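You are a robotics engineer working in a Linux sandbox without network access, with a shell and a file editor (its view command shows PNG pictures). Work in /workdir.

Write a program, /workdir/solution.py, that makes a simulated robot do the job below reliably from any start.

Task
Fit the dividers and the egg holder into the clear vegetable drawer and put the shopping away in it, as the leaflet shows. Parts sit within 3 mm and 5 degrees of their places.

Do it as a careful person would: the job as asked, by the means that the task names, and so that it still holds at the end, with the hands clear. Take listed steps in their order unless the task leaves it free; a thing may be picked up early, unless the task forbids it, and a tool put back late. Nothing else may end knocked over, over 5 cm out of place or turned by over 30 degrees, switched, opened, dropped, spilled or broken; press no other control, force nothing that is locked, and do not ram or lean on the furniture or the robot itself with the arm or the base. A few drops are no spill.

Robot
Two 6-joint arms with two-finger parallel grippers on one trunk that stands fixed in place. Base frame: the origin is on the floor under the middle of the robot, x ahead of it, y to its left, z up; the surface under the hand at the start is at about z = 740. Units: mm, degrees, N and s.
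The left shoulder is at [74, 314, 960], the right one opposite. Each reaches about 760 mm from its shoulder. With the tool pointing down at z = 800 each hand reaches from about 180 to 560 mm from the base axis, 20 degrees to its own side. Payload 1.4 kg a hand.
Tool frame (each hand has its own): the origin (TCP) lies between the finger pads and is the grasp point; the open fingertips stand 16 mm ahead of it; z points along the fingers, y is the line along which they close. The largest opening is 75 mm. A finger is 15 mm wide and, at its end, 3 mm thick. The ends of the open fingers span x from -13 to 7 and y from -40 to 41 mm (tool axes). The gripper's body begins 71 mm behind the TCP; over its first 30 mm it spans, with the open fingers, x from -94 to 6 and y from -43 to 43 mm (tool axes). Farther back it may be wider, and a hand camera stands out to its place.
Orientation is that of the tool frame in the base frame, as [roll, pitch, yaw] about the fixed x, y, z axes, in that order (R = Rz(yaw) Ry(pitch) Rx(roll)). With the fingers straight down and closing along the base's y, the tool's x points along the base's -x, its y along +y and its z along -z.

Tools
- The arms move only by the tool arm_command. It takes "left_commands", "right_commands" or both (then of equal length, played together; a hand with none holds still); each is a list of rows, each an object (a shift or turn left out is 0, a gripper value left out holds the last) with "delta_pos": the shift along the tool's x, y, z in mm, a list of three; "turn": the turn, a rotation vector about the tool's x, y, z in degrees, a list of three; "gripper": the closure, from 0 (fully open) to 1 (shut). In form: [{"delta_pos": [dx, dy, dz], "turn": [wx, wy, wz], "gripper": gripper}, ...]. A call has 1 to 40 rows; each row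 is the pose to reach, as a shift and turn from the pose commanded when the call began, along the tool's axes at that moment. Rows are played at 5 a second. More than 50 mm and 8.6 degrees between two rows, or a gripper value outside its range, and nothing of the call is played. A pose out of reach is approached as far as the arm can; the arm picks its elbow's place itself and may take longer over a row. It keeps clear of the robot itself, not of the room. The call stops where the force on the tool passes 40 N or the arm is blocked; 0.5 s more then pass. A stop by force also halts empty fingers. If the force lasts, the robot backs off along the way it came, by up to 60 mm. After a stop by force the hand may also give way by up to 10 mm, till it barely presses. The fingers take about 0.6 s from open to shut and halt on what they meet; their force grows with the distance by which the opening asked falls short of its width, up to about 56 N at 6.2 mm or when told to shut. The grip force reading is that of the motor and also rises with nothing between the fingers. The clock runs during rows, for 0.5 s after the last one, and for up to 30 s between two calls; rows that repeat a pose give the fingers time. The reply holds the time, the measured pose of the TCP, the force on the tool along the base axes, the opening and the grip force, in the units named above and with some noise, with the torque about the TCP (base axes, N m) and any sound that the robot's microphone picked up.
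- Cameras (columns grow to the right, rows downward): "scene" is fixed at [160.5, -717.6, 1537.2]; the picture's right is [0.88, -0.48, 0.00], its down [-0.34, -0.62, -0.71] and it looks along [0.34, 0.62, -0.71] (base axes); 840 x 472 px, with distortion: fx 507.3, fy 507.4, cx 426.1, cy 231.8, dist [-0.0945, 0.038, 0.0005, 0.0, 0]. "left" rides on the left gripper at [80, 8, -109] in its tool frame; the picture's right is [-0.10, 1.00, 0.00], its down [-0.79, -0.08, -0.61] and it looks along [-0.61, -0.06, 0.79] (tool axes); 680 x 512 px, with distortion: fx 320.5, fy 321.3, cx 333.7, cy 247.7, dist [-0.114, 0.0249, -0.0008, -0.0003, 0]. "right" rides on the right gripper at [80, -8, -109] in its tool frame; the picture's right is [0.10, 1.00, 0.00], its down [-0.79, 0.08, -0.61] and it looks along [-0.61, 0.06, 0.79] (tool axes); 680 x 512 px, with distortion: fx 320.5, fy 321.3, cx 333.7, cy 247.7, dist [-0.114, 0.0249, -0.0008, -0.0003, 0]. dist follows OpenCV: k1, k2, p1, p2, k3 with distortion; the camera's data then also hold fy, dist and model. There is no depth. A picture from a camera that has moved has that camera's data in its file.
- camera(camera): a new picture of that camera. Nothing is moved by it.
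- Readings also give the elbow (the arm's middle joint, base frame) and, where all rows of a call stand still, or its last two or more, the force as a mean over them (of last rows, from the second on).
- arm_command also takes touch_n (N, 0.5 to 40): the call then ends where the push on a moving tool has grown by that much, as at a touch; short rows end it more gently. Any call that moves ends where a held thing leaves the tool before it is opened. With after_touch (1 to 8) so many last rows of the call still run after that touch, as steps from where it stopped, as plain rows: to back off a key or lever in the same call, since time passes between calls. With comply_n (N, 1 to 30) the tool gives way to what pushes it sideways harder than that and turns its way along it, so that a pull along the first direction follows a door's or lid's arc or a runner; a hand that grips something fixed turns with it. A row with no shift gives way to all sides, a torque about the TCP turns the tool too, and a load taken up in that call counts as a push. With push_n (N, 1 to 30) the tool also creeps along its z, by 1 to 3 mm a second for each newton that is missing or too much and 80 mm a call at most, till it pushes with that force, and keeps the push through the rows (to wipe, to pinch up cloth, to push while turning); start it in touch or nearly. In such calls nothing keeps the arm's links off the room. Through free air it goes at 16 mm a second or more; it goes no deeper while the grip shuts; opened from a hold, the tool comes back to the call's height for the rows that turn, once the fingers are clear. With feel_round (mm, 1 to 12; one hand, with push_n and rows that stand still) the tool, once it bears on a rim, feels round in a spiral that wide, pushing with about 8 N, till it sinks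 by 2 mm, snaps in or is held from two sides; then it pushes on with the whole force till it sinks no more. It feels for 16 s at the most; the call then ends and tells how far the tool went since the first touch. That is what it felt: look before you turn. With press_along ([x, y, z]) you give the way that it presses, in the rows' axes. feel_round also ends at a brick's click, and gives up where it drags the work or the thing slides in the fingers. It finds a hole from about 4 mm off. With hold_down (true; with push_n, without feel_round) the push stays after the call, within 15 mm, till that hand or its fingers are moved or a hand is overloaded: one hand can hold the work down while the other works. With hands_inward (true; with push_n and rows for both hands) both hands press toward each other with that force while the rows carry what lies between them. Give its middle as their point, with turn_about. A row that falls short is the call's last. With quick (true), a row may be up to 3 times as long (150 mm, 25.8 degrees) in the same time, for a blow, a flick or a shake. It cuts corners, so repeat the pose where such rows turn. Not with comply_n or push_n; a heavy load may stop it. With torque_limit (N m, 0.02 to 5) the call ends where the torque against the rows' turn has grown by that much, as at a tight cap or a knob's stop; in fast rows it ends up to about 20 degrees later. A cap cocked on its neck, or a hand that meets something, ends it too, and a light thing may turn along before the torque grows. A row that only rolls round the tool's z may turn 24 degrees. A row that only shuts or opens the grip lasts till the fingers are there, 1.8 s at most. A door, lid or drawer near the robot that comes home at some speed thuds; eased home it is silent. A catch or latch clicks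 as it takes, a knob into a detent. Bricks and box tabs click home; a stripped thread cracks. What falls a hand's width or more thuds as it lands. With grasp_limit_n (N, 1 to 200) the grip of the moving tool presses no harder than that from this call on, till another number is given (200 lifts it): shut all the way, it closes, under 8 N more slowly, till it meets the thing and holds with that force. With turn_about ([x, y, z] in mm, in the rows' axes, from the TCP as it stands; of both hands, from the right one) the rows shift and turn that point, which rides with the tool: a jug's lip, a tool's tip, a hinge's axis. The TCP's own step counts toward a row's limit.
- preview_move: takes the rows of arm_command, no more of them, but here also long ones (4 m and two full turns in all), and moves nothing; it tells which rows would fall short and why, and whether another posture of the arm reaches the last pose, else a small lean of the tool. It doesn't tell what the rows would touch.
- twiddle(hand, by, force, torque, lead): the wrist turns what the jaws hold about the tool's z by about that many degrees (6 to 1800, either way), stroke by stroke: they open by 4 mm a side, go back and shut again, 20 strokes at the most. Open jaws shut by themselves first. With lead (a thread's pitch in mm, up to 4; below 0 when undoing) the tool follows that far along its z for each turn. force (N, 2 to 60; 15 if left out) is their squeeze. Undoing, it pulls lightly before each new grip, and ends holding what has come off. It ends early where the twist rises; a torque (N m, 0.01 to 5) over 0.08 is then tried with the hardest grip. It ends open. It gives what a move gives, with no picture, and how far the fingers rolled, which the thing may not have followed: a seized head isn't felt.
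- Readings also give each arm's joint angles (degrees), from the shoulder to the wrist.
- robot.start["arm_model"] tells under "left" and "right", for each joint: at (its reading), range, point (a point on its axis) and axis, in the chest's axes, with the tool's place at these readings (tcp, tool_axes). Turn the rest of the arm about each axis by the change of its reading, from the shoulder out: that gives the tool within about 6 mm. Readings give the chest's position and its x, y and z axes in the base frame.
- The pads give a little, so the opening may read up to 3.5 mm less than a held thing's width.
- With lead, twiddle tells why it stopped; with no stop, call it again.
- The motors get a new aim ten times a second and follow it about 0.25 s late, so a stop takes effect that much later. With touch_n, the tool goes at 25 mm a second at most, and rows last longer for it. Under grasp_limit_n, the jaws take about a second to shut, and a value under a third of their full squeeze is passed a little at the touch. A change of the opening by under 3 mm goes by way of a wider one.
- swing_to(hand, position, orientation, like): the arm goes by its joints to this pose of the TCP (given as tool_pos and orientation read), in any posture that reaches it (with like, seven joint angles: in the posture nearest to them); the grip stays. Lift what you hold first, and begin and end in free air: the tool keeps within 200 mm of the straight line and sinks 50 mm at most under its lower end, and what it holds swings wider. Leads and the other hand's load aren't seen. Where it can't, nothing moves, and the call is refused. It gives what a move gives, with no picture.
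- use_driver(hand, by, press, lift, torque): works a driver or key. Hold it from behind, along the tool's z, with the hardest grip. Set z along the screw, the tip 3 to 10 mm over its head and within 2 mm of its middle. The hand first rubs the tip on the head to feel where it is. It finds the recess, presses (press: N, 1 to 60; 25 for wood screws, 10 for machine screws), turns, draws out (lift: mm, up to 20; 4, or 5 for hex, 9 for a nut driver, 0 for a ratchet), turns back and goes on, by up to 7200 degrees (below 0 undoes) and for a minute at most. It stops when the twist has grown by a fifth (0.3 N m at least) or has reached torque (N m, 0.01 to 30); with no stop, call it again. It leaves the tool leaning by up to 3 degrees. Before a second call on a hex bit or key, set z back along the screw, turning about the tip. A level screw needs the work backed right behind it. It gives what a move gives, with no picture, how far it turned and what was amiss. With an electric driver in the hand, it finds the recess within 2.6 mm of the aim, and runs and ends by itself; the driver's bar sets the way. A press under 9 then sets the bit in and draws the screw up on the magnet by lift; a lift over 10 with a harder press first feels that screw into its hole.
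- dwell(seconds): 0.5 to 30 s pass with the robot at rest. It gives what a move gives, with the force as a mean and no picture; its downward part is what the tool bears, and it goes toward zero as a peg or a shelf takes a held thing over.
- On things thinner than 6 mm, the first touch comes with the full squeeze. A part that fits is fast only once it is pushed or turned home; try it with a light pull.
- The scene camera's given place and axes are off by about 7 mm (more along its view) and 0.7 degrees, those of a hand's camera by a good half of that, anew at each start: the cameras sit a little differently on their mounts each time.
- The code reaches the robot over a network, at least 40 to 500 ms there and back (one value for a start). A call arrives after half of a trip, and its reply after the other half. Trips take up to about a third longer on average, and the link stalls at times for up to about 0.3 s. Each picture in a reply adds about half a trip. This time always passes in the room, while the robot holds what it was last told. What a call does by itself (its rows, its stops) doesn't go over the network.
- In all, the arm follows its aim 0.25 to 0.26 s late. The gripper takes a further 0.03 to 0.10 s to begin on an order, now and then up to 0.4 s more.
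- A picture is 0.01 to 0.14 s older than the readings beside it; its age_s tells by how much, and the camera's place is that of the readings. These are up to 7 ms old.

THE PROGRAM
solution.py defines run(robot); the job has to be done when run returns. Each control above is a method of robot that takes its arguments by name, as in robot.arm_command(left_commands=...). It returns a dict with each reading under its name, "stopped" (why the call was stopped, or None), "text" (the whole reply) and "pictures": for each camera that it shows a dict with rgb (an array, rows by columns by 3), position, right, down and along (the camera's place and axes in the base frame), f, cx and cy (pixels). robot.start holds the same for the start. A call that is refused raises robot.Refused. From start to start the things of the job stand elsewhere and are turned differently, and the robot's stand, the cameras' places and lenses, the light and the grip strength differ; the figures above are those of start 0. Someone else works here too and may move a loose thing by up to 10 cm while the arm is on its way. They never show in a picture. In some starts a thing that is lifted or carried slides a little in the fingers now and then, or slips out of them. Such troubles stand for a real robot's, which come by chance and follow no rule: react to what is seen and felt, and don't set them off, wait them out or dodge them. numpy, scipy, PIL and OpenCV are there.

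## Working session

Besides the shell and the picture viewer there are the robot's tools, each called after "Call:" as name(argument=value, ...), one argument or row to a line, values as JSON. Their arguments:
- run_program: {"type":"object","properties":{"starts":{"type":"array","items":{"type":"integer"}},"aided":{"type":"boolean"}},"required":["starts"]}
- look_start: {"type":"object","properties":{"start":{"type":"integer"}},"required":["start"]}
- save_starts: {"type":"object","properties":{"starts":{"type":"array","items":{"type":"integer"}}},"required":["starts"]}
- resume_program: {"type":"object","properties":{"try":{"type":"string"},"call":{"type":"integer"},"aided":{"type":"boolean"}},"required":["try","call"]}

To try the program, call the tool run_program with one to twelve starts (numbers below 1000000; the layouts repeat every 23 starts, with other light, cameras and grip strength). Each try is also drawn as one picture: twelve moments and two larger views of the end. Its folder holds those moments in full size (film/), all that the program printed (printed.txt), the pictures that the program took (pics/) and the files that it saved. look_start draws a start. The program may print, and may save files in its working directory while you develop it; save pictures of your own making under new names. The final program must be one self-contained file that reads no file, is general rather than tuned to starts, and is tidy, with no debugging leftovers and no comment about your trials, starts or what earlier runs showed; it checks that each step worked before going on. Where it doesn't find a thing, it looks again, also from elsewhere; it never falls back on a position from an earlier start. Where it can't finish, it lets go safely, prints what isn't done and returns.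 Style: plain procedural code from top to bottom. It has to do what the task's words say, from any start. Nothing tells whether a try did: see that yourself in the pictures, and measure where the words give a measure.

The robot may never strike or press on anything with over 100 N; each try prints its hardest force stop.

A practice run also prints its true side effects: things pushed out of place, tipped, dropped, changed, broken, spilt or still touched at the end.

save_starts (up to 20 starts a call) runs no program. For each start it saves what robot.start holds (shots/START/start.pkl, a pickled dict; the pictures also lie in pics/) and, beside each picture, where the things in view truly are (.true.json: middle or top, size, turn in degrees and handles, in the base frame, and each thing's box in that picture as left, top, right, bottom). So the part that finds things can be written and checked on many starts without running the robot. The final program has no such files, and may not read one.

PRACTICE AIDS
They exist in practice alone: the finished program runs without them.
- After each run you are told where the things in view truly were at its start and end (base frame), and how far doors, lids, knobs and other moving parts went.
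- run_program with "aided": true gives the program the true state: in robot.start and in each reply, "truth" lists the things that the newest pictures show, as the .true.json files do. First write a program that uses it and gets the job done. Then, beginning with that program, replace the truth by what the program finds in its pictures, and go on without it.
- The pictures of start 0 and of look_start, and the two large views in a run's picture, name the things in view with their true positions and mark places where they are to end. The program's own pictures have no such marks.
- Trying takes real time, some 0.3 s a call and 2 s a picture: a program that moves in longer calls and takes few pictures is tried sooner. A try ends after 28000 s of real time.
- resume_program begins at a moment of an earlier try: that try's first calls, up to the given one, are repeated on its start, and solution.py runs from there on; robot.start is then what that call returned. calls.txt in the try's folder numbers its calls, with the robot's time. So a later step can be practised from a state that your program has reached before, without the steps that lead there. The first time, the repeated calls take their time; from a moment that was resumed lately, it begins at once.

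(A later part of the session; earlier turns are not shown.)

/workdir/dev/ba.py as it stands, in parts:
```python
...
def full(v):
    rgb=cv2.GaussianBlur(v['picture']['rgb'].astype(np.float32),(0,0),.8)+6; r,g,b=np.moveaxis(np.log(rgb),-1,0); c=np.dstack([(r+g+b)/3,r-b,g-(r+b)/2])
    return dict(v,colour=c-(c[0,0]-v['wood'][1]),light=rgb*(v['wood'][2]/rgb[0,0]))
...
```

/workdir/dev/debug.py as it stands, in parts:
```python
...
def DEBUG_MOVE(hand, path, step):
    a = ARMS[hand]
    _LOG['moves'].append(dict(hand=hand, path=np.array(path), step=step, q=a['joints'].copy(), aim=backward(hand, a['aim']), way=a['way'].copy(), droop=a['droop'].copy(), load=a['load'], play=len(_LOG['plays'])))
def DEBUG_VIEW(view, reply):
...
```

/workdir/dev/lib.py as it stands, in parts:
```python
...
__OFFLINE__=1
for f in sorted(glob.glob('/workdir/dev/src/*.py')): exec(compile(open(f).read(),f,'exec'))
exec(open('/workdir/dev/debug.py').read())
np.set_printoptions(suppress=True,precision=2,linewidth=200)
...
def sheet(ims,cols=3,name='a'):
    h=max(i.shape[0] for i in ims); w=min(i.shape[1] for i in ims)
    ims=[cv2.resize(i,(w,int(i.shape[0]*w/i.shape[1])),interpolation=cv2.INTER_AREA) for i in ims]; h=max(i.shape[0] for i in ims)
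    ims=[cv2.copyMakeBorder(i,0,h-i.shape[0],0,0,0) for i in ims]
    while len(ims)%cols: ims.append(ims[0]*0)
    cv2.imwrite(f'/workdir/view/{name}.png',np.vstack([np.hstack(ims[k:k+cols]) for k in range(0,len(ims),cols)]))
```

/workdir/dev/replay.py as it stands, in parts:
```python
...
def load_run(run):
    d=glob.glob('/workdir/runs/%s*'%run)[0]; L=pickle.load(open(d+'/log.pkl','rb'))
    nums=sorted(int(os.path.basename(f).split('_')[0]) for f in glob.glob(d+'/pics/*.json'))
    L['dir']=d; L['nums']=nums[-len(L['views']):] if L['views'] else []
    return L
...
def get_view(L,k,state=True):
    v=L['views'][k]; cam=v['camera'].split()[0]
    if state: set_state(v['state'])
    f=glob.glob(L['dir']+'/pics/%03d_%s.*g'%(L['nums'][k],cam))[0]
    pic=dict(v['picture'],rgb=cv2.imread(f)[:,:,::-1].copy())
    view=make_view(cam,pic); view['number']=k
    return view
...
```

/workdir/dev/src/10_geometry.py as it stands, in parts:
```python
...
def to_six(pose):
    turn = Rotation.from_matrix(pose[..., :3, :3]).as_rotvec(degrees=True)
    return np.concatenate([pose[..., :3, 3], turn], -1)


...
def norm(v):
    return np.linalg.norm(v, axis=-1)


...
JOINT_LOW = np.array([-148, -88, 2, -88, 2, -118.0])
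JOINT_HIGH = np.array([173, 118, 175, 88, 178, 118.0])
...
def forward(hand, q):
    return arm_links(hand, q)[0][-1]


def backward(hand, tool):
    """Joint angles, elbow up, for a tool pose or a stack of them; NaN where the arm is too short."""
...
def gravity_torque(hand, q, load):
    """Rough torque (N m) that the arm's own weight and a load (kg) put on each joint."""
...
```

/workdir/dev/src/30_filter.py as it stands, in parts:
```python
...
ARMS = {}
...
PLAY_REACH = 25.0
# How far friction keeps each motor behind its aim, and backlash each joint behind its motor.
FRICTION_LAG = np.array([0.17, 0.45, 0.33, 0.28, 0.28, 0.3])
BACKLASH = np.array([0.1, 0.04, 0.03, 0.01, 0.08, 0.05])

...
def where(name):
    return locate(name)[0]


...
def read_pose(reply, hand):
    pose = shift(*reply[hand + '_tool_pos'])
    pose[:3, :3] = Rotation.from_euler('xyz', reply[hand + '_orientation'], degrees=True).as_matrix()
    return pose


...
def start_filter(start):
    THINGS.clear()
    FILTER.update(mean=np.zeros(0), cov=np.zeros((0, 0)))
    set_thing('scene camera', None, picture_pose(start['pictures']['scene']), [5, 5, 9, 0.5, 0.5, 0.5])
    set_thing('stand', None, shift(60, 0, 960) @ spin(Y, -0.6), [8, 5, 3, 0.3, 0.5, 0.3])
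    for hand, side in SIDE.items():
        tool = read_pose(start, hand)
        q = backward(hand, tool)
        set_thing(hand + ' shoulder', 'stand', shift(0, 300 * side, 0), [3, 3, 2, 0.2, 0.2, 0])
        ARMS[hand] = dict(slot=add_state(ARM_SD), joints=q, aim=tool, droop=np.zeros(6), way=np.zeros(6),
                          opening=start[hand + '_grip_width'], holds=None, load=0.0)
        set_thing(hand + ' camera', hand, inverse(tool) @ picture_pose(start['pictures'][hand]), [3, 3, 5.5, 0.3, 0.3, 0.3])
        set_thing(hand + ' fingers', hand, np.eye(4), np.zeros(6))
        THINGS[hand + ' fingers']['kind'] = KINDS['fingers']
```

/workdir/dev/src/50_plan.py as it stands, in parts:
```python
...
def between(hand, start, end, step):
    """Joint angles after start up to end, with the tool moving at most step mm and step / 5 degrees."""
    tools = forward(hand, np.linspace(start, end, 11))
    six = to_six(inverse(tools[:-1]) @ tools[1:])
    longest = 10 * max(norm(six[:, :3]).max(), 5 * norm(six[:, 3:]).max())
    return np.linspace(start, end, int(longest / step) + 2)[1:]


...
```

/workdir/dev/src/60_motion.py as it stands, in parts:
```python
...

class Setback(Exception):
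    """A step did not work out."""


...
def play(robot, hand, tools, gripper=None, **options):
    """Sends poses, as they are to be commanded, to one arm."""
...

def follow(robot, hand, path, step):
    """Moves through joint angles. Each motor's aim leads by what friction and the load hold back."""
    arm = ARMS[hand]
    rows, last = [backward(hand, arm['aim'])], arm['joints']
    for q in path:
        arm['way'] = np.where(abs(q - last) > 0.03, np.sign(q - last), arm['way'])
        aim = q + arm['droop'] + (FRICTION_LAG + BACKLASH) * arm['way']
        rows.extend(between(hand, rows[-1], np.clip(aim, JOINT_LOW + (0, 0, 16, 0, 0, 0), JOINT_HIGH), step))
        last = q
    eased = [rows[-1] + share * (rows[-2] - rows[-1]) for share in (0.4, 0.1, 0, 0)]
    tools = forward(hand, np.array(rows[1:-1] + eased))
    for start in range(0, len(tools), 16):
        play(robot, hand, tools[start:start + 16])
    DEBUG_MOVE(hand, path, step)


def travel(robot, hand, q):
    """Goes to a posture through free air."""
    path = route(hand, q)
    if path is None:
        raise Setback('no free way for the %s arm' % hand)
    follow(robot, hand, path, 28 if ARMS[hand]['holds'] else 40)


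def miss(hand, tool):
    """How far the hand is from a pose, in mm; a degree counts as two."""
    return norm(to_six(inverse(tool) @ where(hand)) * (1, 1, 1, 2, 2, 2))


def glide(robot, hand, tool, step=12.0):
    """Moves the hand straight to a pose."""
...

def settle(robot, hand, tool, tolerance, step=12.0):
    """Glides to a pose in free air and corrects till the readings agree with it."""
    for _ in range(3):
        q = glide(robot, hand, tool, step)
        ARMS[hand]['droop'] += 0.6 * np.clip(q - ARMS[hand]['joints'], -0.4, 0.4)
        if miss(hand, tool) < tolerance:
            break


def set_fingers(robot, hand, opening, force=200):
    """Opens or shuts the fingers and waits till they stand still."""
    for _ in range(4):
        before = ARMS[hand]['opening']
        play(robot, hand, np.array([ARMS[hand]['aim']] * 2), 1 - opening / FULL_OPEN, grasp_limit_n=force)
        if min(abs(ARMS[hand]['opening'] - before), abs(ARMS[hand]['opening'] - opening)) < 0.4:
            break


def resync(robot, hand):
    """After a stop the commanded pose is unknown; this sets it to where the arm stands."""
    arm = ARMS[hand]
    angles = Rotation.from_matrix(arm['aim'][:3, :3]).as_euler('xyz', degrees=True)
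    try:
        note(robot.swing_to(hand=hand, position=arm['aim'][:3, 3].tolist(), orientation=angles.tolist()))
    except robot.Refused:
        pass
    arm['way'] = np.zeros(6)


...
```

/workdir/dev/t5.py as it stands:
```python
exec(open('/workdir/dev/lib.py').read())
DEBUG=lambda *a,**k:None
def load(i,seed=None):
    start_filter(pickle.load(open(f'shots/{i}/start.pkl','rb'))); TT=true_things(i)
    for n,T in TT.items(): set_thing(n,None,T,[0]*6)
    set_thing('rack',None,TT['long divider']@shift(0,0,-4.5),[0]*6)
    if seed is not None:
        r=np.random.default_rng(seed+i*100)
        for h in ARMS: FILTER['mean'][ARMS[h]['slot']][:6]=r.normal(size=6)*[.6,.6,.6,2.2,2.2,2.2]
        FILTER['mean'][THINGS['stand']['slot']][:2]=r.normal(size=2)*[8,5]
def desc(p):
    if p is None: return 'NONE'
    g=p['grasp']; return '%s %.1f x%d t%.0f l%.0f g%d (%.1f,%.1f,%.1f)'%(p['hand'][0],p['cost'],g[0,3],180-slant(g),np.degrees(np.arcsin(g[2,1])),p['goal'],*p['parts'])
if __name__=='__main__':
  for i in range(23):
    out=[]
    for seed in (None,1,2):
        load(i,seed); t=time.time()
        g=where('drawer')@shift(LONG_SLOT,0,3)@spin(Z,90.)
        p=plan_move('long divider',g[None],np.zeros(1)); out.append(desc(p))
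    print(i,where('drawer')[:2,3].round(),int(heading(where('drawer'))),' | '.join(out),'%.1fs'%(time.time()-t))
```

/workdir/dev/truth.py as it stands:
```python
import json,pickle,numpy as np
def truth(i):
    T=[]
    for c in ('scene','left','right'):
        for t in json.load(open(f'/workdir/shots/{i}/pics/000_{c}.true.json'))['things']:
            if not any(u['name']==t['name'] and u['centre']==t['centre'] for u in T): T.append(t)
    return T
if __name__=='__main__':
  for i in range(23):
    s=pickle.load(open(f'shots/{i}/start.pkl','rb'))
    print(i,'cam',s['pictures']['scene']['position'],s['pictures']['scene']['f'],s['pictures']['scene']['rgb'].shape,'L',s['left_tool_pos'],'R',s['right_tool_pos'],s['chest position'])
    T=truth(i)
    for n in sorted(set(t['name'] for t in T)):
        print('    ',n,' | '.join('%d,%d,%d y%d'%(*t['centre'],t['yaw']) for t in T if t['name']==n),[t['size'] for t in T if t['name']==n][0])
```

```bash
cd /workdir && cat > dev/t9.py <<'EOF'
exec(open('/workdir/dev/lib.py').read())
out=pickle.load(open(glob.glob('/workdir/runs/%s*/fric.pkl'%sys.argv[1])[0],'rb'))
B=np.array([o[2] for o in out]); Q=np.array([o[3] for o in out]); N=np.array([o[1] for o in out])
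from scipy.optimize import minimize
for p in range(3):
  for n in range(3):
    i0=p*72+n*24; idx=np.arange(i0+1,i0+24)
    res=[];par=[]
    for j in range(6):
        f=lambda x: np.clip(Q[idx-1,j],B[idx,j]-x[0]-x[1],B[idx,j]-x[0]+x[1])-Q[idx,j]
        best=min((minimize(lambda x:(f(x)**2).sum(),[0,s],method='Nelder-Mead') for s in (.1,.3)),key=lambda r:r.fun)
        res.append(f(best.x)); par.append(best.x)
    res=np.array(res).T; par=np.array(par)
    e=(forward('right',Q[idx]+res)-forward('right',Q[idx]))[:,:3,3]
    print(p,N[i0],'droop',par[:,0],'fric',par[:,1],'sd',res.std(0),'mm',e.std(0))
from plot import *
im=np.full((3*260,6*260,3),255,np.uint8)
for p in range(3):
  for j in range(6):
    ox,oy=j*260+130,p*260+130
    cv2.line(im,(ox-120,oy),(ox+120,oy),(200,200,200));cv2.line(im,(ox,oy-120),(ox,oy+120),(200,200,200)); cv2.line(im,(ox-120,oy+120),(ox+120,oy-120),(200,200,200))
    for i in range(p*72+1,p*72+72):
        cv2.circle(im,(int(ox+80*(B[i,j]-Q[i-1,j])),int(oy-80*(Q[i,j]-Q[i-1,j]))),2,{1:(0,0,255),5:(0,160,0),12:(255,0,0)}[N[i]],-1)
cv2.imwrite('view/a.png',im)
EOF
python3 dev/t9.py 015
```

```text
0 1 droop [ 0.02  0.05 -0.09 -0.01  0.04  0.04] fric [0.19 0.29 0.2  0.15 0.19 0.15] sd [0.09 0.08 0.09 0.12 0.1  0.11] mm [0.46 0.47 0.47]
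0 5 droop [-0.   -0.1   0.03  0.03 -0.01  0.03] fric [0.13 0.3  0.13 0.13 0.22 0.1 ] sd [0.07 0.14 0.14 0.16 0.13 0.15] mm [0.65 0.36 0.64]
0 12 droop [ 0.03 -0.11  0.03  0.06  0.01  0.  ] fric [0.11 0.29 0.14 0.13 0.23 0.22] sd [0.07 0.11 0.15 0.16 0.15 0.14] mm [0.56 0.65 0.47]
1 1 droop [-0.05 -0.17  0.06 -0.01  0.   -0.01] fric [0.16 0.38 0.15 0.2  0.19 0.14] sd [0.08 0.14 0.29 0.22 0.13 0.12] mm [0.84 0.58 0.77]
1 5 droop [-0.02 -0.12  0.04  0.03  0.02  0.06] fric [0.11 0.37 0.07 0.13 0.21 0.25] sd [0.05 0.1  0.19 0.19 0.1  0.11] mm [0.57 0.58 0.9 ]
1 12 droop [ 0.   -0.19 -0.01  0.11  0.   -0.03] fric [0.11 0.4  0.12 0.11 0.17 0.28] sd [0.07 0.2  0.24 0.23 0.09 0.11] mm [0.53 0.6  1.23]
2 1 droop [ 0.04 -0.16 -0.03  0.05  0.08  0.  ] fric [0.1  0.69 0.13 0.14 0.19 0.24] sd [0.07 0.1  0.28 0.22 0.16 0.09] mm [0.62 0.61 1.55]
2 5 droop [-0.   -0.14 -0.06  0.15  0.08  0.04] fric [0.08 0.37 0.03 0.04 0.18 0.2 ] sd [0.06 0.13 0.21 0.15 0.14 0.1 ] mm [0.59 0.47 0.96]
2 12 droop [ 0.01 -0.17 -0.1   0.14  0.03  0.04] fric [0.09 0.43 0.06 0.12 0.17 0.15] sd [0.06 0.11 0.16 0.17 0.12 0.1 ] mm [0.45 0.59 0.95]
```

View /workdir/view/a.png

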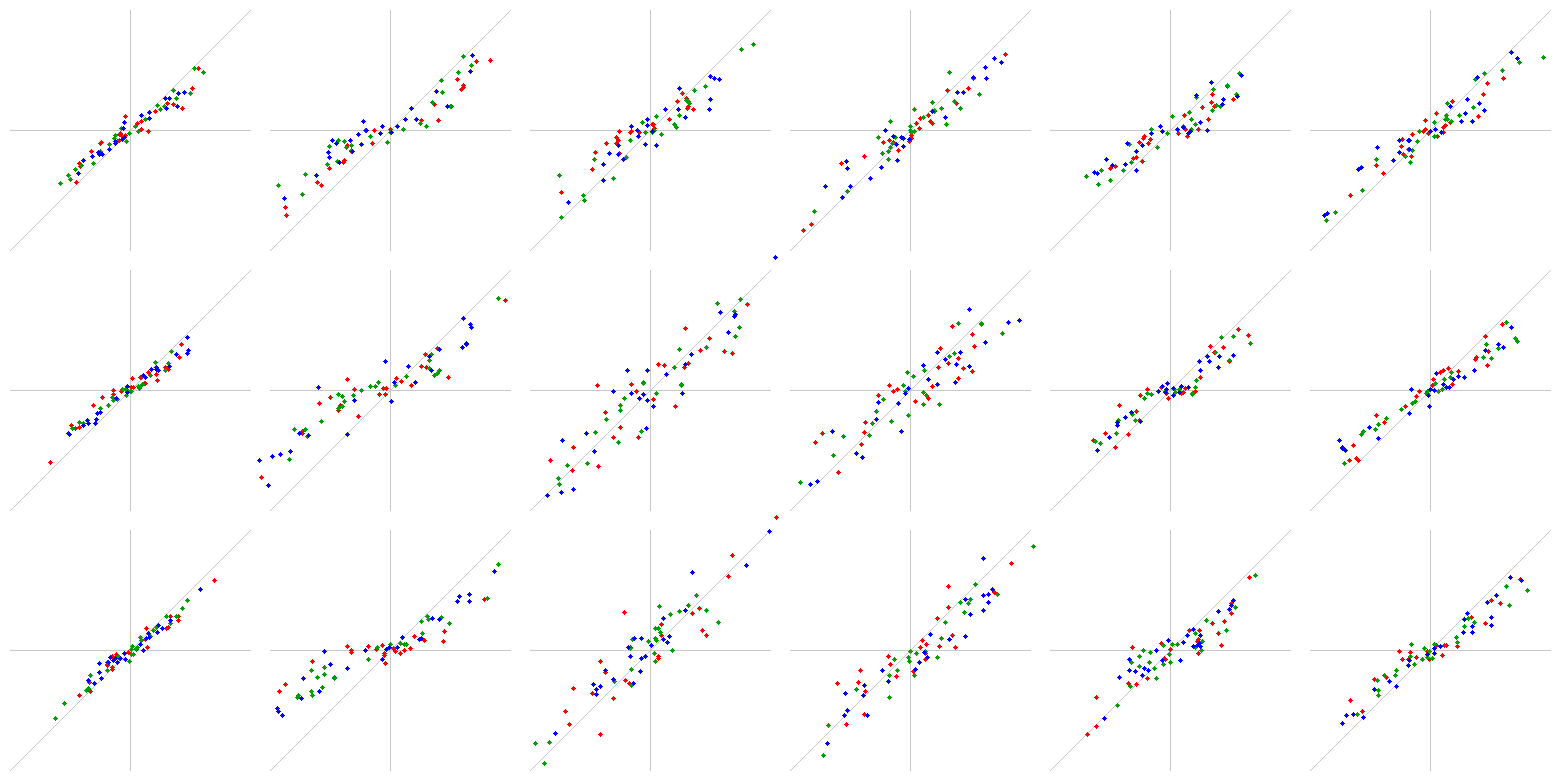

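```bash
cd /workdir && for d in runs/011* runs/012* runs/013* runs/014* runs/015*; do echo $d $(stat -c %y $d/solution.py | cut -c12-19) $(stat -c %y $d/pics/000_scene.png | cut -c12-19) $(stat -c %y $d/log.pkl 2>/dev/null| cut -c12-19) $(stat -c %y $d/film.png | cut -c12-19) $(tail -1 $d/calls.txt); done; cat runs/014_start3/printed.txt | tail -3; nproc; ps aux --sort=-%cpu | head -5
```

```text
runs/011_start1 12:44:58 00:00:00 12:45:48 00:00:00 44 39.7 s swing_to
runs/011_start10 12:44:58 00:00:00 12:45:54 00:00:00 44 50.9 s swing_to
runs/011_start13 12:44:56 00:00:00 12:45:45 00:00:00 44 39.5 s swing_to
runs/011_start17 12:44:59 00:00:00 12:45:51 00:00:00 44 43.6 s swing_to
runs/011_start2 12:45:22 00:00:00 12:46:09 00:00:00 44 37.6 s swing_to
runs/011_start20 12:45:26 00:00:00 12:46:17 00:00:00 44 44.9 s swing_to
runs/011_start6 12:45:27 00:00:00 12:46:16 00:00:00 44 42.5 s swing_to
runs/011_start8 12:45:25 00:00:00 12:46:21 00:00:00 44 54.3 s swing_to
runs/012_start0 13:57:57 00:00:00 13:59:20 00:00:00 38 61.0 s arm_command
runs/012_start1 13:57:57 00:00:00 13:59:19 00:00:00 38 59.6 s arm_command
runs/013_start3 14:04:45 00:00:00 14:06:59 00:00:00 53 115.8 s swing_to
runs/014_start3 14:23:12 00:00:00 14:36:39 00:00:00 422 705.5 s arm_command
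runs/015_start3 15:02:37 00:00:00 00:00:00 223 457.9 s arm_command
setback: the egg 5 is not seen in the fingers
not done: egg and all that follows
cpu 41 s, calls 323, views 97
2
USER       PID %CPU %MEM    VSZ   RSS TTY      STAT START   TIME COMMAND
agent     3739  8.3  0.0   5884  3164 ?        S    15:08   0:00 bash /dev/fd/3
root         1  0.1  0.3  65296 13336 ?        S<Ll 09:48   0:35 /process_api --firecracker-init --addr 0.0.0.0:2024 --max-ws-buffer-size 32768 --block-local-connections --log-vsock-port 5002 --control-vsock-port 5001 --listen-vsock-port 2024 --tcp-readiness-only --auth-required
root      2945  0.1  0.0      0     0 ?        I    13:49   0:07 [kdamond.0]
```

```bash
cd /workdir && cat > dev/t10.py <<'EOF'
exec(open('/workdir/dev/lib.py').read())
out=pickle.load(open(glob.glob('/workdir/runs/015*/fric.pkl')[0],'rb'))
B=np.array([o[2] for o in out]); Q=np.array([o[3] for o in out]); N=np.array([o[1] for o in out])
J=np.array([o[4] for o in out])[:,[0,1,3,4,5,6]]
print('J-Q',(J-Q).mean(0),(J-Q).std(0))
from scipy.optimize import least_squares
idx=np.array([i for i in range(len(B)) if i%72>0])
for name in ('play','tanh'):
  R=[]
  for j in range(6):
    def f(x):
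        d=x[0:3][idx//72]; e=B[idx,j]-d-Q[idx-1,j]
        if name=='play': lag=np.clip(e,-x[3],x[3])
        else: lag=x[3]*np.tanh(e*x[4]/x[3])
        return (B[idx,j]-d-lag-Q[idx,j])
    r=least_squares(f,[0,0,0,.2,.7]); R.append(r.fun); print(name,j,r.x,r.fun.std().round(3))
  R=np.array(R).T
  for p in range(3):
    k=idx//72==p; e=to_six(forward('right',Q[idx[k]]+R[k])@np.eye(4))*0; e=(forward('right',Q[idx[k]]+R[k])-forward('right',Q[idx[k]]))[:,:3,3]
    print(p,e.std(0), 'autocorr',[np.corrcoef(R[k][1:,j],R[k][:-1,j])[0,1].round(2) for j in range(6)])
  print(np.corrcoef(R.T))
  for n in (1,5,12): print(n,R[N[idx]==n].std(0))
EOF
python3 dev/t10.py
```

```text
J-Q [-0.    0.   -0.    0.01  0.    0.  ] [0.04 0.05 0.07 0.06 0.04 0.04]
play 0 [ 0.02 -0.02  0.01  0.11  0.7 ] 0.077
play 1 [-0.04 -0.15 -0.15  0.37  0.7 ] 0.146
play 2 [-0.01  0.03 -0.06  0.12  0.7 ] 0.21
play 3 [0.03 0.05 0.09 0.13 0.7 ] 0.188
play 4 [0.01 0.01 0.06 0.2  0.7 ] 0.129
play 5 [0.01 0.02 0.03 0.18 0.7 ] 0.127
0 [0.64 0.58 0.72] autocorr [np.float64(-0.14), np.float64(0.11), np.float64(0.0), np.float64(-0.02), np.float64(-0.1), np.float64(-0.29)]
1 [0.66 0.61 1.03] autocorr [np.float64(-0.12), np.float64(-0.12), np.float64(0.03), np.float64(-0.06), np.float64(-0.2), np.float64(-0.2)]
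2 [0.63 0.6  1.27] autocorr [np.float64(0.1), np.float64(-0.14), np.float64(-0.24), np.float64(-0.07), np.float64(-0.47), np.float64(-0.17)]
[[ 1.   -0.03  0.01 -0.04  0.45  0.14]
 [-0.03  1.   -0.55  0.45 -0.06 -0.05]
 [ 0.01 -0.55  1.   -0.7  -0.02 -0.05]
 [-0.04  0.45 -0.7   1.   -0.07 -0.05]
 [ 0.45 -0.06 -0.02 -0.07  1.    0.23]
 [ 0.14 -0.05 -0.05 -0.05  0.23  1.  ]]
1 [0.09 0.15 0.25 0.2  0.14 0.12]
5 [0.07 0.13 0.19 0.17 0.13 0.13]
12 [0.07 0.15 0.19 0.19 0.12 0.13]
tanh 0 [ 0.01 -0.02  0.02  0.18  0.37] 0.068
tanh 1 [-0.06 -0.15 -0.14  0.45  0.74] 0.135
tanh 2 [-0.01  0.03 -0.06  0.15  0.4 ] 0.207
tanh 3 [0.03 0.05 0.13 0.3  0.25] 0.18
tanh 4 [0.01 0.01 0.06 0.23 0.68] 0.126
tanh 5 [0.01 0.02 0.03 0.29 0.41] 0.111
0 [0.54 0.53 0.68] autocorr [np.float64(-0.18), np.float64(0.01), np.float64(-0.02), np.float64(-0.07), np.float64(-0.1), np.float64(-0.22)]
1 [0.55 0.48 0.85] autocorr [np.float64(-0.16), np.float64(-0.22), np.float64(0.02), np.float64(-0.18), np.float64(-0.27), np.float64(-0.26)]
2 [0.56 0.51 1.13] autocorr [np.float64(-0.14), np.float64(-0.22), np.float64(-0.27), np.float64(-0.14), np.float64(-0.47), np.float64(-0.26)]
[[ 1.   -0.02  0.01 -0.07  0.58  0.28]
 [-0.02  1.   -0.59  0.52 -0.02 -0.01]
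 [ 0.01 -0.59  1.   -0.76 -0.02 -0.08]
 [-0.07  0.52 -0.76  1.   -0.07 -0.06]
 [ 0.58 -0.02 -0.02 -0.07  1.    0.34]
 [ 0.28 -0.01 -0.08 -0.06  0.34  1.  ]]
1 [0.08 0.14 0.24 0.19 0.13 0.11]
5 [0.06 0.12 0.19 0.17 0.12 0.11]
12 [0.06 0.13 0.19 0.18 0.12 0.12]
```

```bash
cd /workdir && cat > dev/t10.py <<'EOF'
exec(open('/workdir/dev/lib.py').read())
from scipy.optimize import least_squares
rows=[]
out=pickle.load(open(glob.glob('/workdir/runs/015*/fric.pkl')[0],'rb'))
for i in range(1,len(out)):
    if i%72: rows.append(('right',out[i][2],out[i][3],out[i-1][3],out[i-1][2],0.,0,0))
for r in sys.argv[1:]:
  for d in glob.glob('/workdir/runs/%s*/log.pkl'%r):
    L=pickle.load(open(d,'rb')); last={}
    ends={m['play']:m for m in L['moves']}
    for k,p in enumerate(L['plays'],1):
        h=p['hand']; q=backward(h,read_pose(p['reply'],h)); b=backward(h,p['tools'][-1])
        if k in ends and h in last and not p['reply']['stopped']:
            m=ends[k]; prev=last[h][0]; big=abs(q-prev).max()>15
            if big and len(m['path'])==3:
                P=np.vstack([prev,m['path']]); prev=P[:-1][norm(P[:-1]-P[-1])>1e-6][-1]
            if forward(h,q)[2,3]>830: rows.append((h,b,q,prev,last[h][1],m['load'],1+big,r))
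        last[h]=(q,b)
H=[r[0] for r in rows]; B,Q,P,PB=(np.array([r[k] for r in rows]) for k in (1,2,3,4)); S=np.array([r[6] for r in rows])
T=np.array([gravity_torque(r[0],r[2],0.) for r in rows]); TL=np.array([gravity_torque(r[0],r[2],r[5]) for r in rows])-T
print(len(rows),np.bincount(S),'T',T.mean(0),T.std(0))
def model(x,j,dq,mem):
    F=x[0]+x[1]*abs(T[:,j]); d=x[2]+x[3]*T[:,j]+x[6]*TL[:,j]
    return d+F*np.tanh(dq/x[4]+mem*x[5]*(PB[:,j]-P[:,j]-d)/F*(S<2))
for mem in (0,1):
  R=[]
  for j in range(6):
    def f(x):
        lo=np.full(len(B),-200.);hi=-lo
        for _ in range(30):
            mid=(lo+hi)/2; up=P[:,j]+mid+model(x,j,mid,mem)>B[:,j]; hi=np.where(up,mid,hi); lo=np.where(up,lo,mid)
        return np.r_[P[:,j]+(lo+hi)/2-Q[:,j],x[[1,3,6]]*.3]
    r=least_squares(f,[.2,0,0,0,.3,0.,0],diff_step=None,x_scale=.1,jac=lambda x:np.stack([(f(x+e*1e-3)-f(x-e*1e-3))/2e-3 for e in np.eye(7)],1),loss='soft_l1',f_scale=.2); R.append(r.fun[:-3]); print(mem,j,r.x.round(3).tolist(),r.fun.std().round(3))
  R=np.array(R).T
  e=np.array([(forward(h,q+r)-forward(h,q))[:3,3] for h,q,r in zip(H,Q,R)])
  for s in range(3): print(s,e[S==s].mean(0),e[S==s].std(0),R[S==s].std(0))
EOF
python3 dev/t10.py 012 013 014
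```

```text
449 [213 137  99] T [ 0.    9.24  5.12  0.41  0.01 -0.  ] [0.   2.16 0.26 0.2  0.06 0.  ]
0 0 [0.146, -0.0, 0.016, 0.0, 0.202, 0.0, 0.0] 0.084
0 1 [0.134, 0.03, 0.03, -0.012, 0.203, 0.0, -0.407] 0.203
0 2 [0.228, 0.013, -0.103, 0.009, 0.966, -2.697, -1.278] 0.333
0 3 [0.177, 0.105, 0.054, 0.048, 0.575, -2.884, -2.445] 0.265
0 4 [0.21, 0.382, 0.005, -0.574, 0.18, -0.536, -1.021] 0.144
0 5 [0.23, 0.0, 0.02, 0.0, 0.317, 0.0, 0.001] 0.127
0 [-0.04 -0.15  0.03] [0.55 0.52 0.92] [0.07 0.13 0.21 0.18 0.13 0.11]
1 [0.13 0.43 0.1 ] [0.64 0.69 1.6 ] [0.07 0.25 0.4  0.33 0.14 0.11]
2 [-0.08  0.08 -0.08] [0.95 0.72 0.76] [0.12 0.24 0.4  0.3  0.17 0.17]
1 0 [0.146, 0.0, 0.016, -0.0, 0.198, 0.228, 0.0] 0.084
1 1 [0.132, 0.03, 0.03, -0.012, 0.193, -0.477, -0.397] 0.201
1 2 [0.262, 0.006, -0.084, 0.006, 0.922, -0.085, -1.272] 0.333
1 3 [0.178, 0.12, 0.046, 0.07, 0.612, -0.149, -2.64] 0.265
1 4 [0.21, 0.379, 0.005, -0.574, 0.179, -0.058, -1.044] 0.144
1 5 [0.229, -0.0, 0.02, 0.0, 0.311, -0.131, -0.0] 0.127
0 [-0.04 -0.15  0.04] [0.54 0.49 0.95] [0.07 0.13 0.21 0.18 0.13 0.11]
1 [0.13 0.41 0.08] [0.65 0.68 1.54] [0.07 0.25 0.4  0.33 0.14 0.11]
2 [-0.09  0.08 -0.1 ] [0.96 0.72 0.76] [0.12 0.24 0.4  0.3  0.17 0.17]
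```

View /workdir/runs/014_start3/film.png

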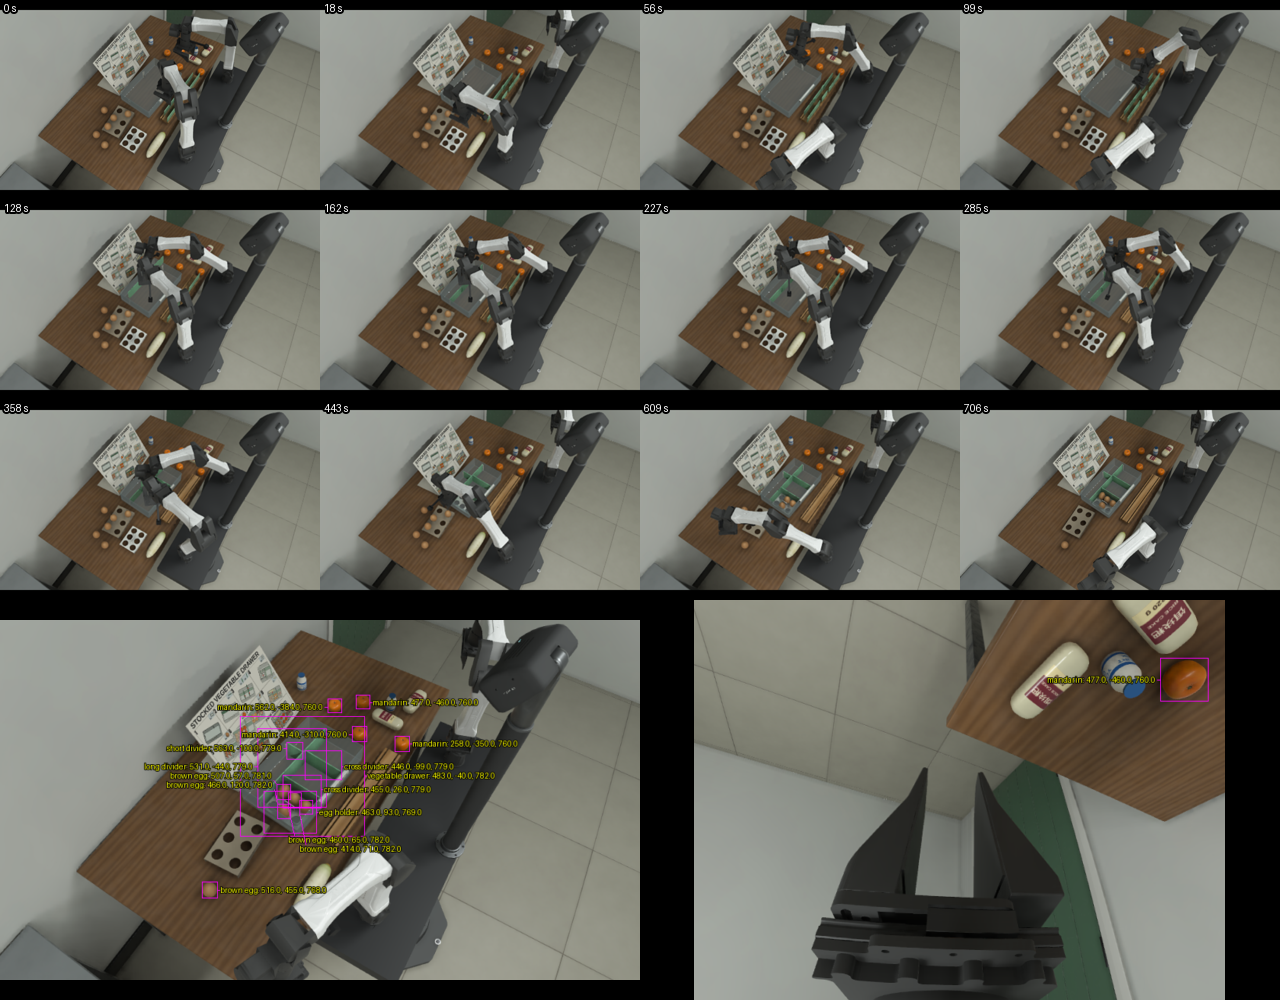

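```bash
cd /workdir && python3 - <<'EOF'
import json,glob
d=json.load(open('shots/3/pics/000_scene.true.json')) if glob.glob('shots/3/pics/000_scene.true.json') else None
print(glob.glob('shots/3/*'),glob.glob('shots/3/pics/*'))
if d:
    print(type(d), list(d.keys()) if isinstance(d,dict) else len(d))
    L=d if isinstance(d,list) else d.get('things')
    for t in L[:6]: print(t)
EOF
ls runs/014_start3/film
```

```text
['shots/3/start.pkl', 'shots/3/pics'] ['shots/3/pics/000_scene.png', 'shots/3/pics/000_left.json', 'shots/3/pics/000_left.png', 'shots/3/pics/000_scene.json', 'shots/3/pics/000_scene.true.json', 'shots/3/pics/000_right.true.json', 'shots/3/pics/000_right.png', 'shots/3/pics/000_left.true.json', 'shots/3/pics/000_right.json']
<class 'dict'> ['time_s', 'things']
{'name': 'vegetable drawer', 'centre': [483.0, -40.0, 782.0], 'size': [380.0, 252.0, 85.0], 'yaw': -96.0, 'tilt': 0, 'foot_top_z': [740.0, 825.0], 'box': [315, 125, 478, 283]}
{'name': 'long divider', 'centre': [302.0, -85.0, 780.0], 'size': [370.0, 16.0, 70.0], 'yaw': -93.0, 'tilt': 0, 'foot_top_z': [745.0, 815.0], 'box': [430, 164, 507, 277]}
{'name': 'cross divider', 'centre': [267.0, 52.0, 780.0], 'size': [153.0, 4.0, 70.0], 'yaw': -93.0, 'tilt': 0, 'foot_top_z': [745.0, 815.0], 'box': [438, 257, 459, 295]}
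{'name': 'cross divider', 'centre': [253.0, -218.0, 780.0], 'size': [153.0, 4.0, 70.0], 'yaw': -93.0, 'tilt': 0, 'foot_top_z': [745.0, 815.0], 'box': [497, 165, 526, 206]}
{'name': 'short divider', 'centre': [260.0, -83.0, 780.0], 'size': [69.0, 4.0, 70.0], 'yaw': -93.0, 'tilt': 0, 'foot_top_z': [745.0, 815.0]}
{'name': 'egg holder', 'centre': [391.0, 335.0, 765.0], 'size': [106.0, 142.0, 50.0], 'yaw': 0.0, 'tilt': 0, 'foot_top_z': [740.0, 790.0], 'box': [313, 304, 386, 378]}
00_0s.png
01_18s.png
02_56s.png
03_99s.png
04_128s.png
05_162s.png
06_227s.png
07_285s.png
08_358s.png
09_443s.png
10_609s.png
11_706s.png
```

```bash
cd /workdir && python3 - <<'EOF'
import re
def sub(f,a,b,n=1):
    s=open('dev/src/'+f).read(); assert s.count(a)>=1,(f,a); open('dev/src/'+f,'w').write(s.replace(a,b))
sub('30_filter.py',"""# How far friction keeps each motor behind its aim, and backlash each joint behind its motor.
FRICTION_LAG = np.array([0.17, 0.45, 0.33, 0.28, 0.28, 0.3])
""","""# How far friction keeps each motor behind its aim, and backlash each joint behind its motor.
FRICTION_LAG = np.array([0.15, 0.41, 0.29, 0.22, 0.21, 0.23])
""")
sub('30_filter.py',"droop=np.zeros(6), way=np.zeros(6),","droop=np.zeros(6),")
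s=open('dev/src/60_motion.py').read()
a=s.index('def follow('); b=s.index('def travel(')
s=s[:a]+'''def aim_for(hand, q, run):
    """The motors' aim for a posture: it leads by what the load and, after a run, friction hold back."""
    arm = ARMS[hand]
    own, loaded = (gravity_torque(hand, q, load) for load in (0.0, arm['load']))
    friction = FRICTION_LAG + FRICTION_PER_NM * (own - 9.2) + BACKLASH
    aim = q + USUAL_DROOP + arm['droop'] - SOFTNESS * (loaded - own) + friction * np.tanh(run / FRICTION_RUN)
    return np.clip(aim, JOINT_LOW + (0, 0, 16, 0, 0, 0), JOINT_HIGH)


def follow(robot, hand, path, step):
    """Moves through joint angles, with rows about a step (mm) apart."""
    rows, last, run = [backward(hand, ARMS[hand]['aim'])], ARMS[hand]['joints'], np.zeros(6)
    for q in path:
        run, last = np.where(run * (q - last) < 0, 0, run) + q - last, q
        rows.extend(between(hand, rows[-1], aim_for(hand, q, run), step))
    eased = [rows[-1] + share * (rows[-2] - rows[-1]) for share in (0.4, 0.1, 0)]
    tools = forward(hand, np.array(rows[1:-1] + eased))
    for start in range(0, len(tools), 24):
        play(robot, hand, tools[start:start + 24])
    DEBUG_MOVE(hand, path, step)


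'''+s[b:]
s=s.replace('''class Setback(Exception):''','''# Per joint: the turn over which friction builds up, its growth with the torque, how far the motor
# rests from its aim, and how far it gives way to each N m of a load.
FRICTION_RUN = np.array([0.2, 0.2, 0.95, 0.6, 0.18, 0.32])
FRICTION_PER_NM = np.array([0, 0.03, 0, 0, 0, 0])
USUAL_DROOP = np.array([0.02, -0.08, -0.06, 0.07, 0, 0.02])
SOFTNESS = np.array([0, 0.5, 0.9, 2.4, 2, 0])


class Setback(Exception):''')
a=s.index('def settle('); b=s.index('def set_fingers(')
s=s[:a]+'''def settle(robot, hand, tool, tolerance, step=12.0):
    """Glides to a pose in free air and corrects till the readings agree with it."""
    for _ in range(3):
        q = glide(robot, hand, tool, step)
        off = miss(hand, tool)
        ARMS[hand]['droop'] += 0.7 * off ** 2 / (off ** 2 + 9) * np.clip(q - ARMS[hand]['joints'], -1, 1)
        if off < tolerance:
            break


'''+s[b:]
s=s.replace("    arm['way'] = np.zeros(6)\n","")
s=s.replace("""    follow(robot, hand, path, 28 if ARMS[hand]['holds'] else 40)""","""    ARMS[hand]['droop'] *= 0.5
    follow(robot, hand, path, 28 if ARMS[hand]['holds'] else 40)""")
open('dev/src/60_motion.py','w').write(s)
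s=open('dev/debug.py').read(); s=s.replace(" way=a['way'].copy(),",""); open('dev/debug.py','w').write(s)
EOF
cat > dev/t11.py <<'EOF'
exec(open('/workdir/dev/replay.py').read())
L=load_run(sys.argv[1]); ims=[]
for k in map(int,sys.argv[2].split(',')):
    view=get_view(L,k); h=view['camera'].split()[0]
    im=view['picture']['rgb'][::-1,::-1,::-1][150:400,240:440]; c=view['colour'][::-1,::-1][150:400,240:440]
    print(k); print(c[60:210:10,100].T)
    ims.append(cv2.resize((255*(im/255.)**.7).astype(np.uint8),None,fx=2,fy=2,interpolation=cv2.INTER_CUBIC))
sheet(ims,4)
EOF
python3 dev/t11.py 014 62,63,68,84
```

```text
62
[[-0.09 -0.05 -0.31  0.    0.1   0.14  0.18  0.2   0.19  0.17  0.14  0.09  0.01  0.2   0.3 ]
 [-0.53 -0.47  0.07  0.08  0.08  0.08  0.1   0.12  0.12  0.16  0.15  0.19  0.1  -0.48 -0.49]
 [ 0.01 -0.01  0.01 -0.   -0.01  0.01  0.    0.01  0.01  0.01  0.01  0.02  0.   -0.   -0.  ]]
63
[[-0.09 -0.16 -0.41 -0.07  0.04  0.08  0.11  0.12  0.11  0.06 -0.04 -0.11 -0.05 -0.03 -0.03]
 [-0.62 -0.56  0.11  0.1   0.09  0.08  0.13  0.14  0.15  0.17  0.18  0.09 -0.43 -0.58 -0.57]
 [ 0.23  0.2   0.01  0.01  0.01  0.    0.    0.    0.    0.01  0.01  0.   -0.01  0.01  0.01]]
68
[[-0.66 -0.44 -0.2  -0.07  0.01  0.05  0.03  0.01 -0.02 -0.07 -0.22 -0.57 -0.19  0.08 -0.52]
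 [-0.32  0.04  0.03  0.04  0.03  0.05  0.08  0.1   0.13  0.15  0.16  0.1  -0.63 -0.51 -0.47]
 [ 0.08 -0.    0.01 -0.01 -0.    0.    0.    0.01 -0.    0.01  0.01  0.02 -0.02 -0.02 -0.02]]
84
[[ 0.77 -1.04 -0.71 -0.48  0.1   0.45  0.5   0.49  0.46  0.41  0.33  0.2  -0.05  0.01  0.2 ]
 [-0.53 -0.03  0.08  0.09  0.03  0.06  0.1   0.13  0.14  0.17  0.2   0.24  0.25 -0.   -0.32]
 [-0.01  0.01 -0.    0.02 -0.    0.01  0.03  0.03  0.03  0.03  0.02  0.03  0.02  0.01 -0.  ]]
```

View /workdir/view/a.png

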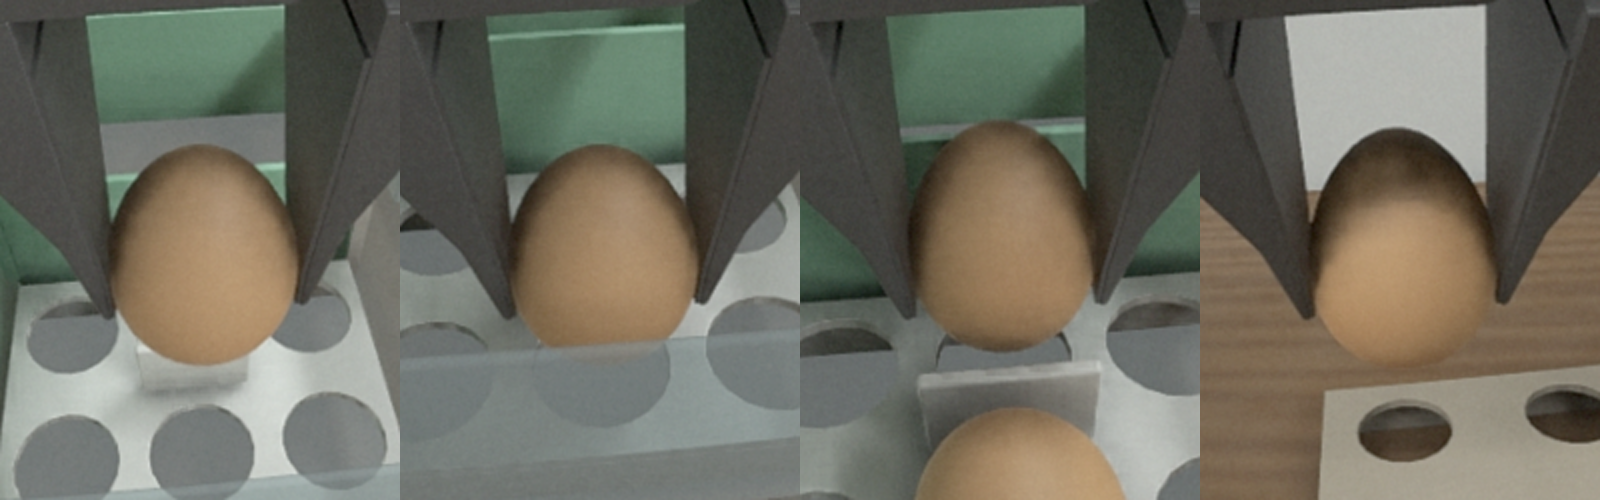

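```bash
cd /workdir && cat dev/t2.py | head -50; echo ------; cat dev/t7.py; echo -----; cat dev/fake.py | head -40; cat dev/truth.py
```

```text
exec(open('/workdir/dev/lib.py').read())
def survey_offline(st,run='011',verbose=True):
    L=pickle.load(open(f'runs/{run}_start{st}/log.pkl','rb')); s0=pickle.load(open(f'shots/{st}/start.pkl','rb')); start_filter(s0)
    def mk(e):
        set_arms(e); v=make_view(e['cam'],e['pic']); v['pose']=where(v['camera']); return v
    t=time.time()
    sv=[make_view('scene',s0['pictures']['scene']),mk(L[0])]; sv[0]['pose']=sv[1]['pose']
    find(['drawer'],sv,on_table(*grid(span(400,640,6),span(-280,200,6))),span(-20,20,2.5)); loosen('drawer',[8,8,0,0,0,0])
    for v in sv: f=track(v); DEBUG({n:round(x['support'],2) for n,x in f.items()})
    V=[]
    for e in L[1:]:
        v=mk(e); f=track(v); V.append(v); DEBUG(e['cam'][0],' '.join('%s:%.2f/%.1f'%(n[:3],x['support'],x['surprise']) for n,x in f.items()),end=' | ')
    DEBUG('\n',time.time()-t)
    dx,dy=where('drawer')[:2,3]; find(['leaflet'],V,on_table(*grid(dx+span(150,280,5),dy+span(-130,80,6))),span(-14,14,2))
    find(['rack'],V,on_table(*grid(span(230,450,4),span(-300,220,8))),90+span(-15,15,1.5))
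    for n,(x,y) in RACK_PLACES.items(): set_thing(n,'rack',shift(x,y,5),[1.5,.7,.3,1,.2,.3])
    for names in (['egg holder'],['carton'],['radish'],['rice cake 1','rice cake 2'],['bottle 1','bottle 2'],['mandarin %d'%k for k in (1,2,3,4)]):
        find(names,V,free_places())
    for v in V: track(v)
    holes=where('carton')@shift(*np.array(CARTON_HOLES).T,11)
    find(['egg %d'%k for k in range(1,7)],V,np.vstack([free_places(),holes]))
    F=[track(v) for v in V]
    DEBUG(time.time()-t)
    TT=true_things(st)
    for n,T in TT.items():
        k=n.rstrip(' 123456'); c=[m for m in THINGS if m.rstrip(' 123456')==k]; m=min(c,key=lambda m:norm(where(m)[:3,3]-T[:3,3]))
        d=(inverse(where('drawer'))@where(m))[:3,3]-(inverse(TT['drawer'])@T)[:3,3] if k!='drawer' else where(m)[:3,3]-T[:3,3]
        DEBUG(n[:5],d.round(1),end=' ')
    DEBUG(); DEBUG('stand',FILTER['mean'][THINGS['stand']['slot']],[FILTER['mean'][ARMS[h]['slot']][:12] for h in SIDE])
    return V,F
if __name__=='__main__':
  for st in sys.argv[1].split(','):
    V,F=survey_offline(int(st))
  if len(sys.argv)>2: sheet([draw(V[int(k)],F[int(k)],mask=False) for k in sys.argv[2].split(',')])
------
exec(open('/workdir/dev/t5.py').read().split("if __name__")[0])
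def load_full(i,seed=None):
    load(i,seed)
    f=sorted(glob.glob(f'/workdir/dev/lay_{i}.pkl'))
    P=pickle.load(open(f[0],'rb'))
    for n,T in P.items():
        if sort_of(n) in ('leaflet','carton','radish','rice cake','bottle'): set_thing(n if n!='radish' else 'radish 1',None,T,[0]*6)
def d2(p,g):
    if p is None: return 'NONE'
    k=p['best'][0]; rel=g['releases'][k]; tool=where(g['parent'])@rel@p['held']
    return '%s %.1f t%.0f l%.0f up%.0f (%.1f,%.1f,%.1f)'%(p['hand'][0],p['cost'],180-slant(tool),np.degrees(np.arcsin(tool[2,1])),rel[2,3]-g['rests'][k][2,3],*p['parts'])
def sim(i,seed=None,verbose=True):
    load_full(i,seed); out=[]
    names=['long divider','short divider','cross divider 1','cross divider 2','egg holder']+[n for s in SHOPPING for n in all_named(s)]
    for n in names:
        if n not in THINGS: continue
        t=time.time(); txt=''
        for leg in range(3):
            g=goals_of(n); p=plan_move(n,g,25 if leg or n.split()[-1][0] not in '123456' or 'div' in n else 14); txt+=d2(p,g)
            if p is None and 'div' not in n:
                g=stopovers(n); p=plan_move(n,g,40); txt+=' -> relay '+d2(p,g)+' '
                if p is None: break
                set_thing(n,None,g['rests'][p['best'][0]],[0]*6); continue
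            if p: set_thing(n,g['parent'],g['rests'][p['best'][0]],[0]*6); txt+=' @%s'%relative(n,'drawer')[:2,3].round().astype(int)
            break
        out.append((n,txt,time.time()-t))
        if verbose: print('  %-16s %s %.1fs'%out[-1])
    return out
if __name__=='__main__':
    for i in sys.argv[1].split(','): print('layout',i); sim(int(i))
-----
exec(open('/workdir/dev/lib.py').read())
s0=pickle.load(open('shots/0/start.pkl','rb')); start_filter(s0)
t=time.time()
for h in ARMS:
    q=joints_for(h, moved(pointing(70.0 * SIDE[h], 15.0), (150, 560 * SIDE[h], 1020))); p=route(h,q); print(h,p[-1],len(p)); advance_arm(h,q)
for h in ARMS:
  q0=ARMS[h]['joints']
  for x, y, z, azimuth, tilt in np.array(LOOKOUTS, float):
    q=joints_for(h, moved(pointing(azimuth * SIDE[h], tilt), (x, y * SIDE[h], z))); p=route(h,q); print(h,q,joint_room(q),p is not None and norm(np.diff(p,axis=0))); advance_arm(h,q)
  advance_arm(h,q0)
print(time.time()-t)
import json,pickle,numpy as np
def truth(i):
    T=[]
    for c in ('scene','left','right'):
        for t in json.load(open(f'/workdir/shots/{i}/pics/000_{c}.true.json'))['things']:
            if not any(u['name']==t['name'] and u['centre']==t['centre'] for u in T): T.append(t)
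    return T
if __name__=='__main__':
  for i in range(23):
    s=pickle.load(open(f'shots/{i}/start.pkl','rb'))
    print(i,'cam',s['pictures']['scene']['position'],s['pictures']['scene']['f'],s['pictures']['scene']['rgb'].shape,'L',s['left_tool_pos'],'R',s['right_tool_pos'],s['chest position'])
    T=truth(i)
    for n in sorted(set(t['name'] for t in T)):
        print('    ',n,' | '.join('%d,%d,%d y%d'%(*t['centre'],t['yaw']) for t in T if t['name']==n),[t['size'] for t in T if t['name']==n][0])
```

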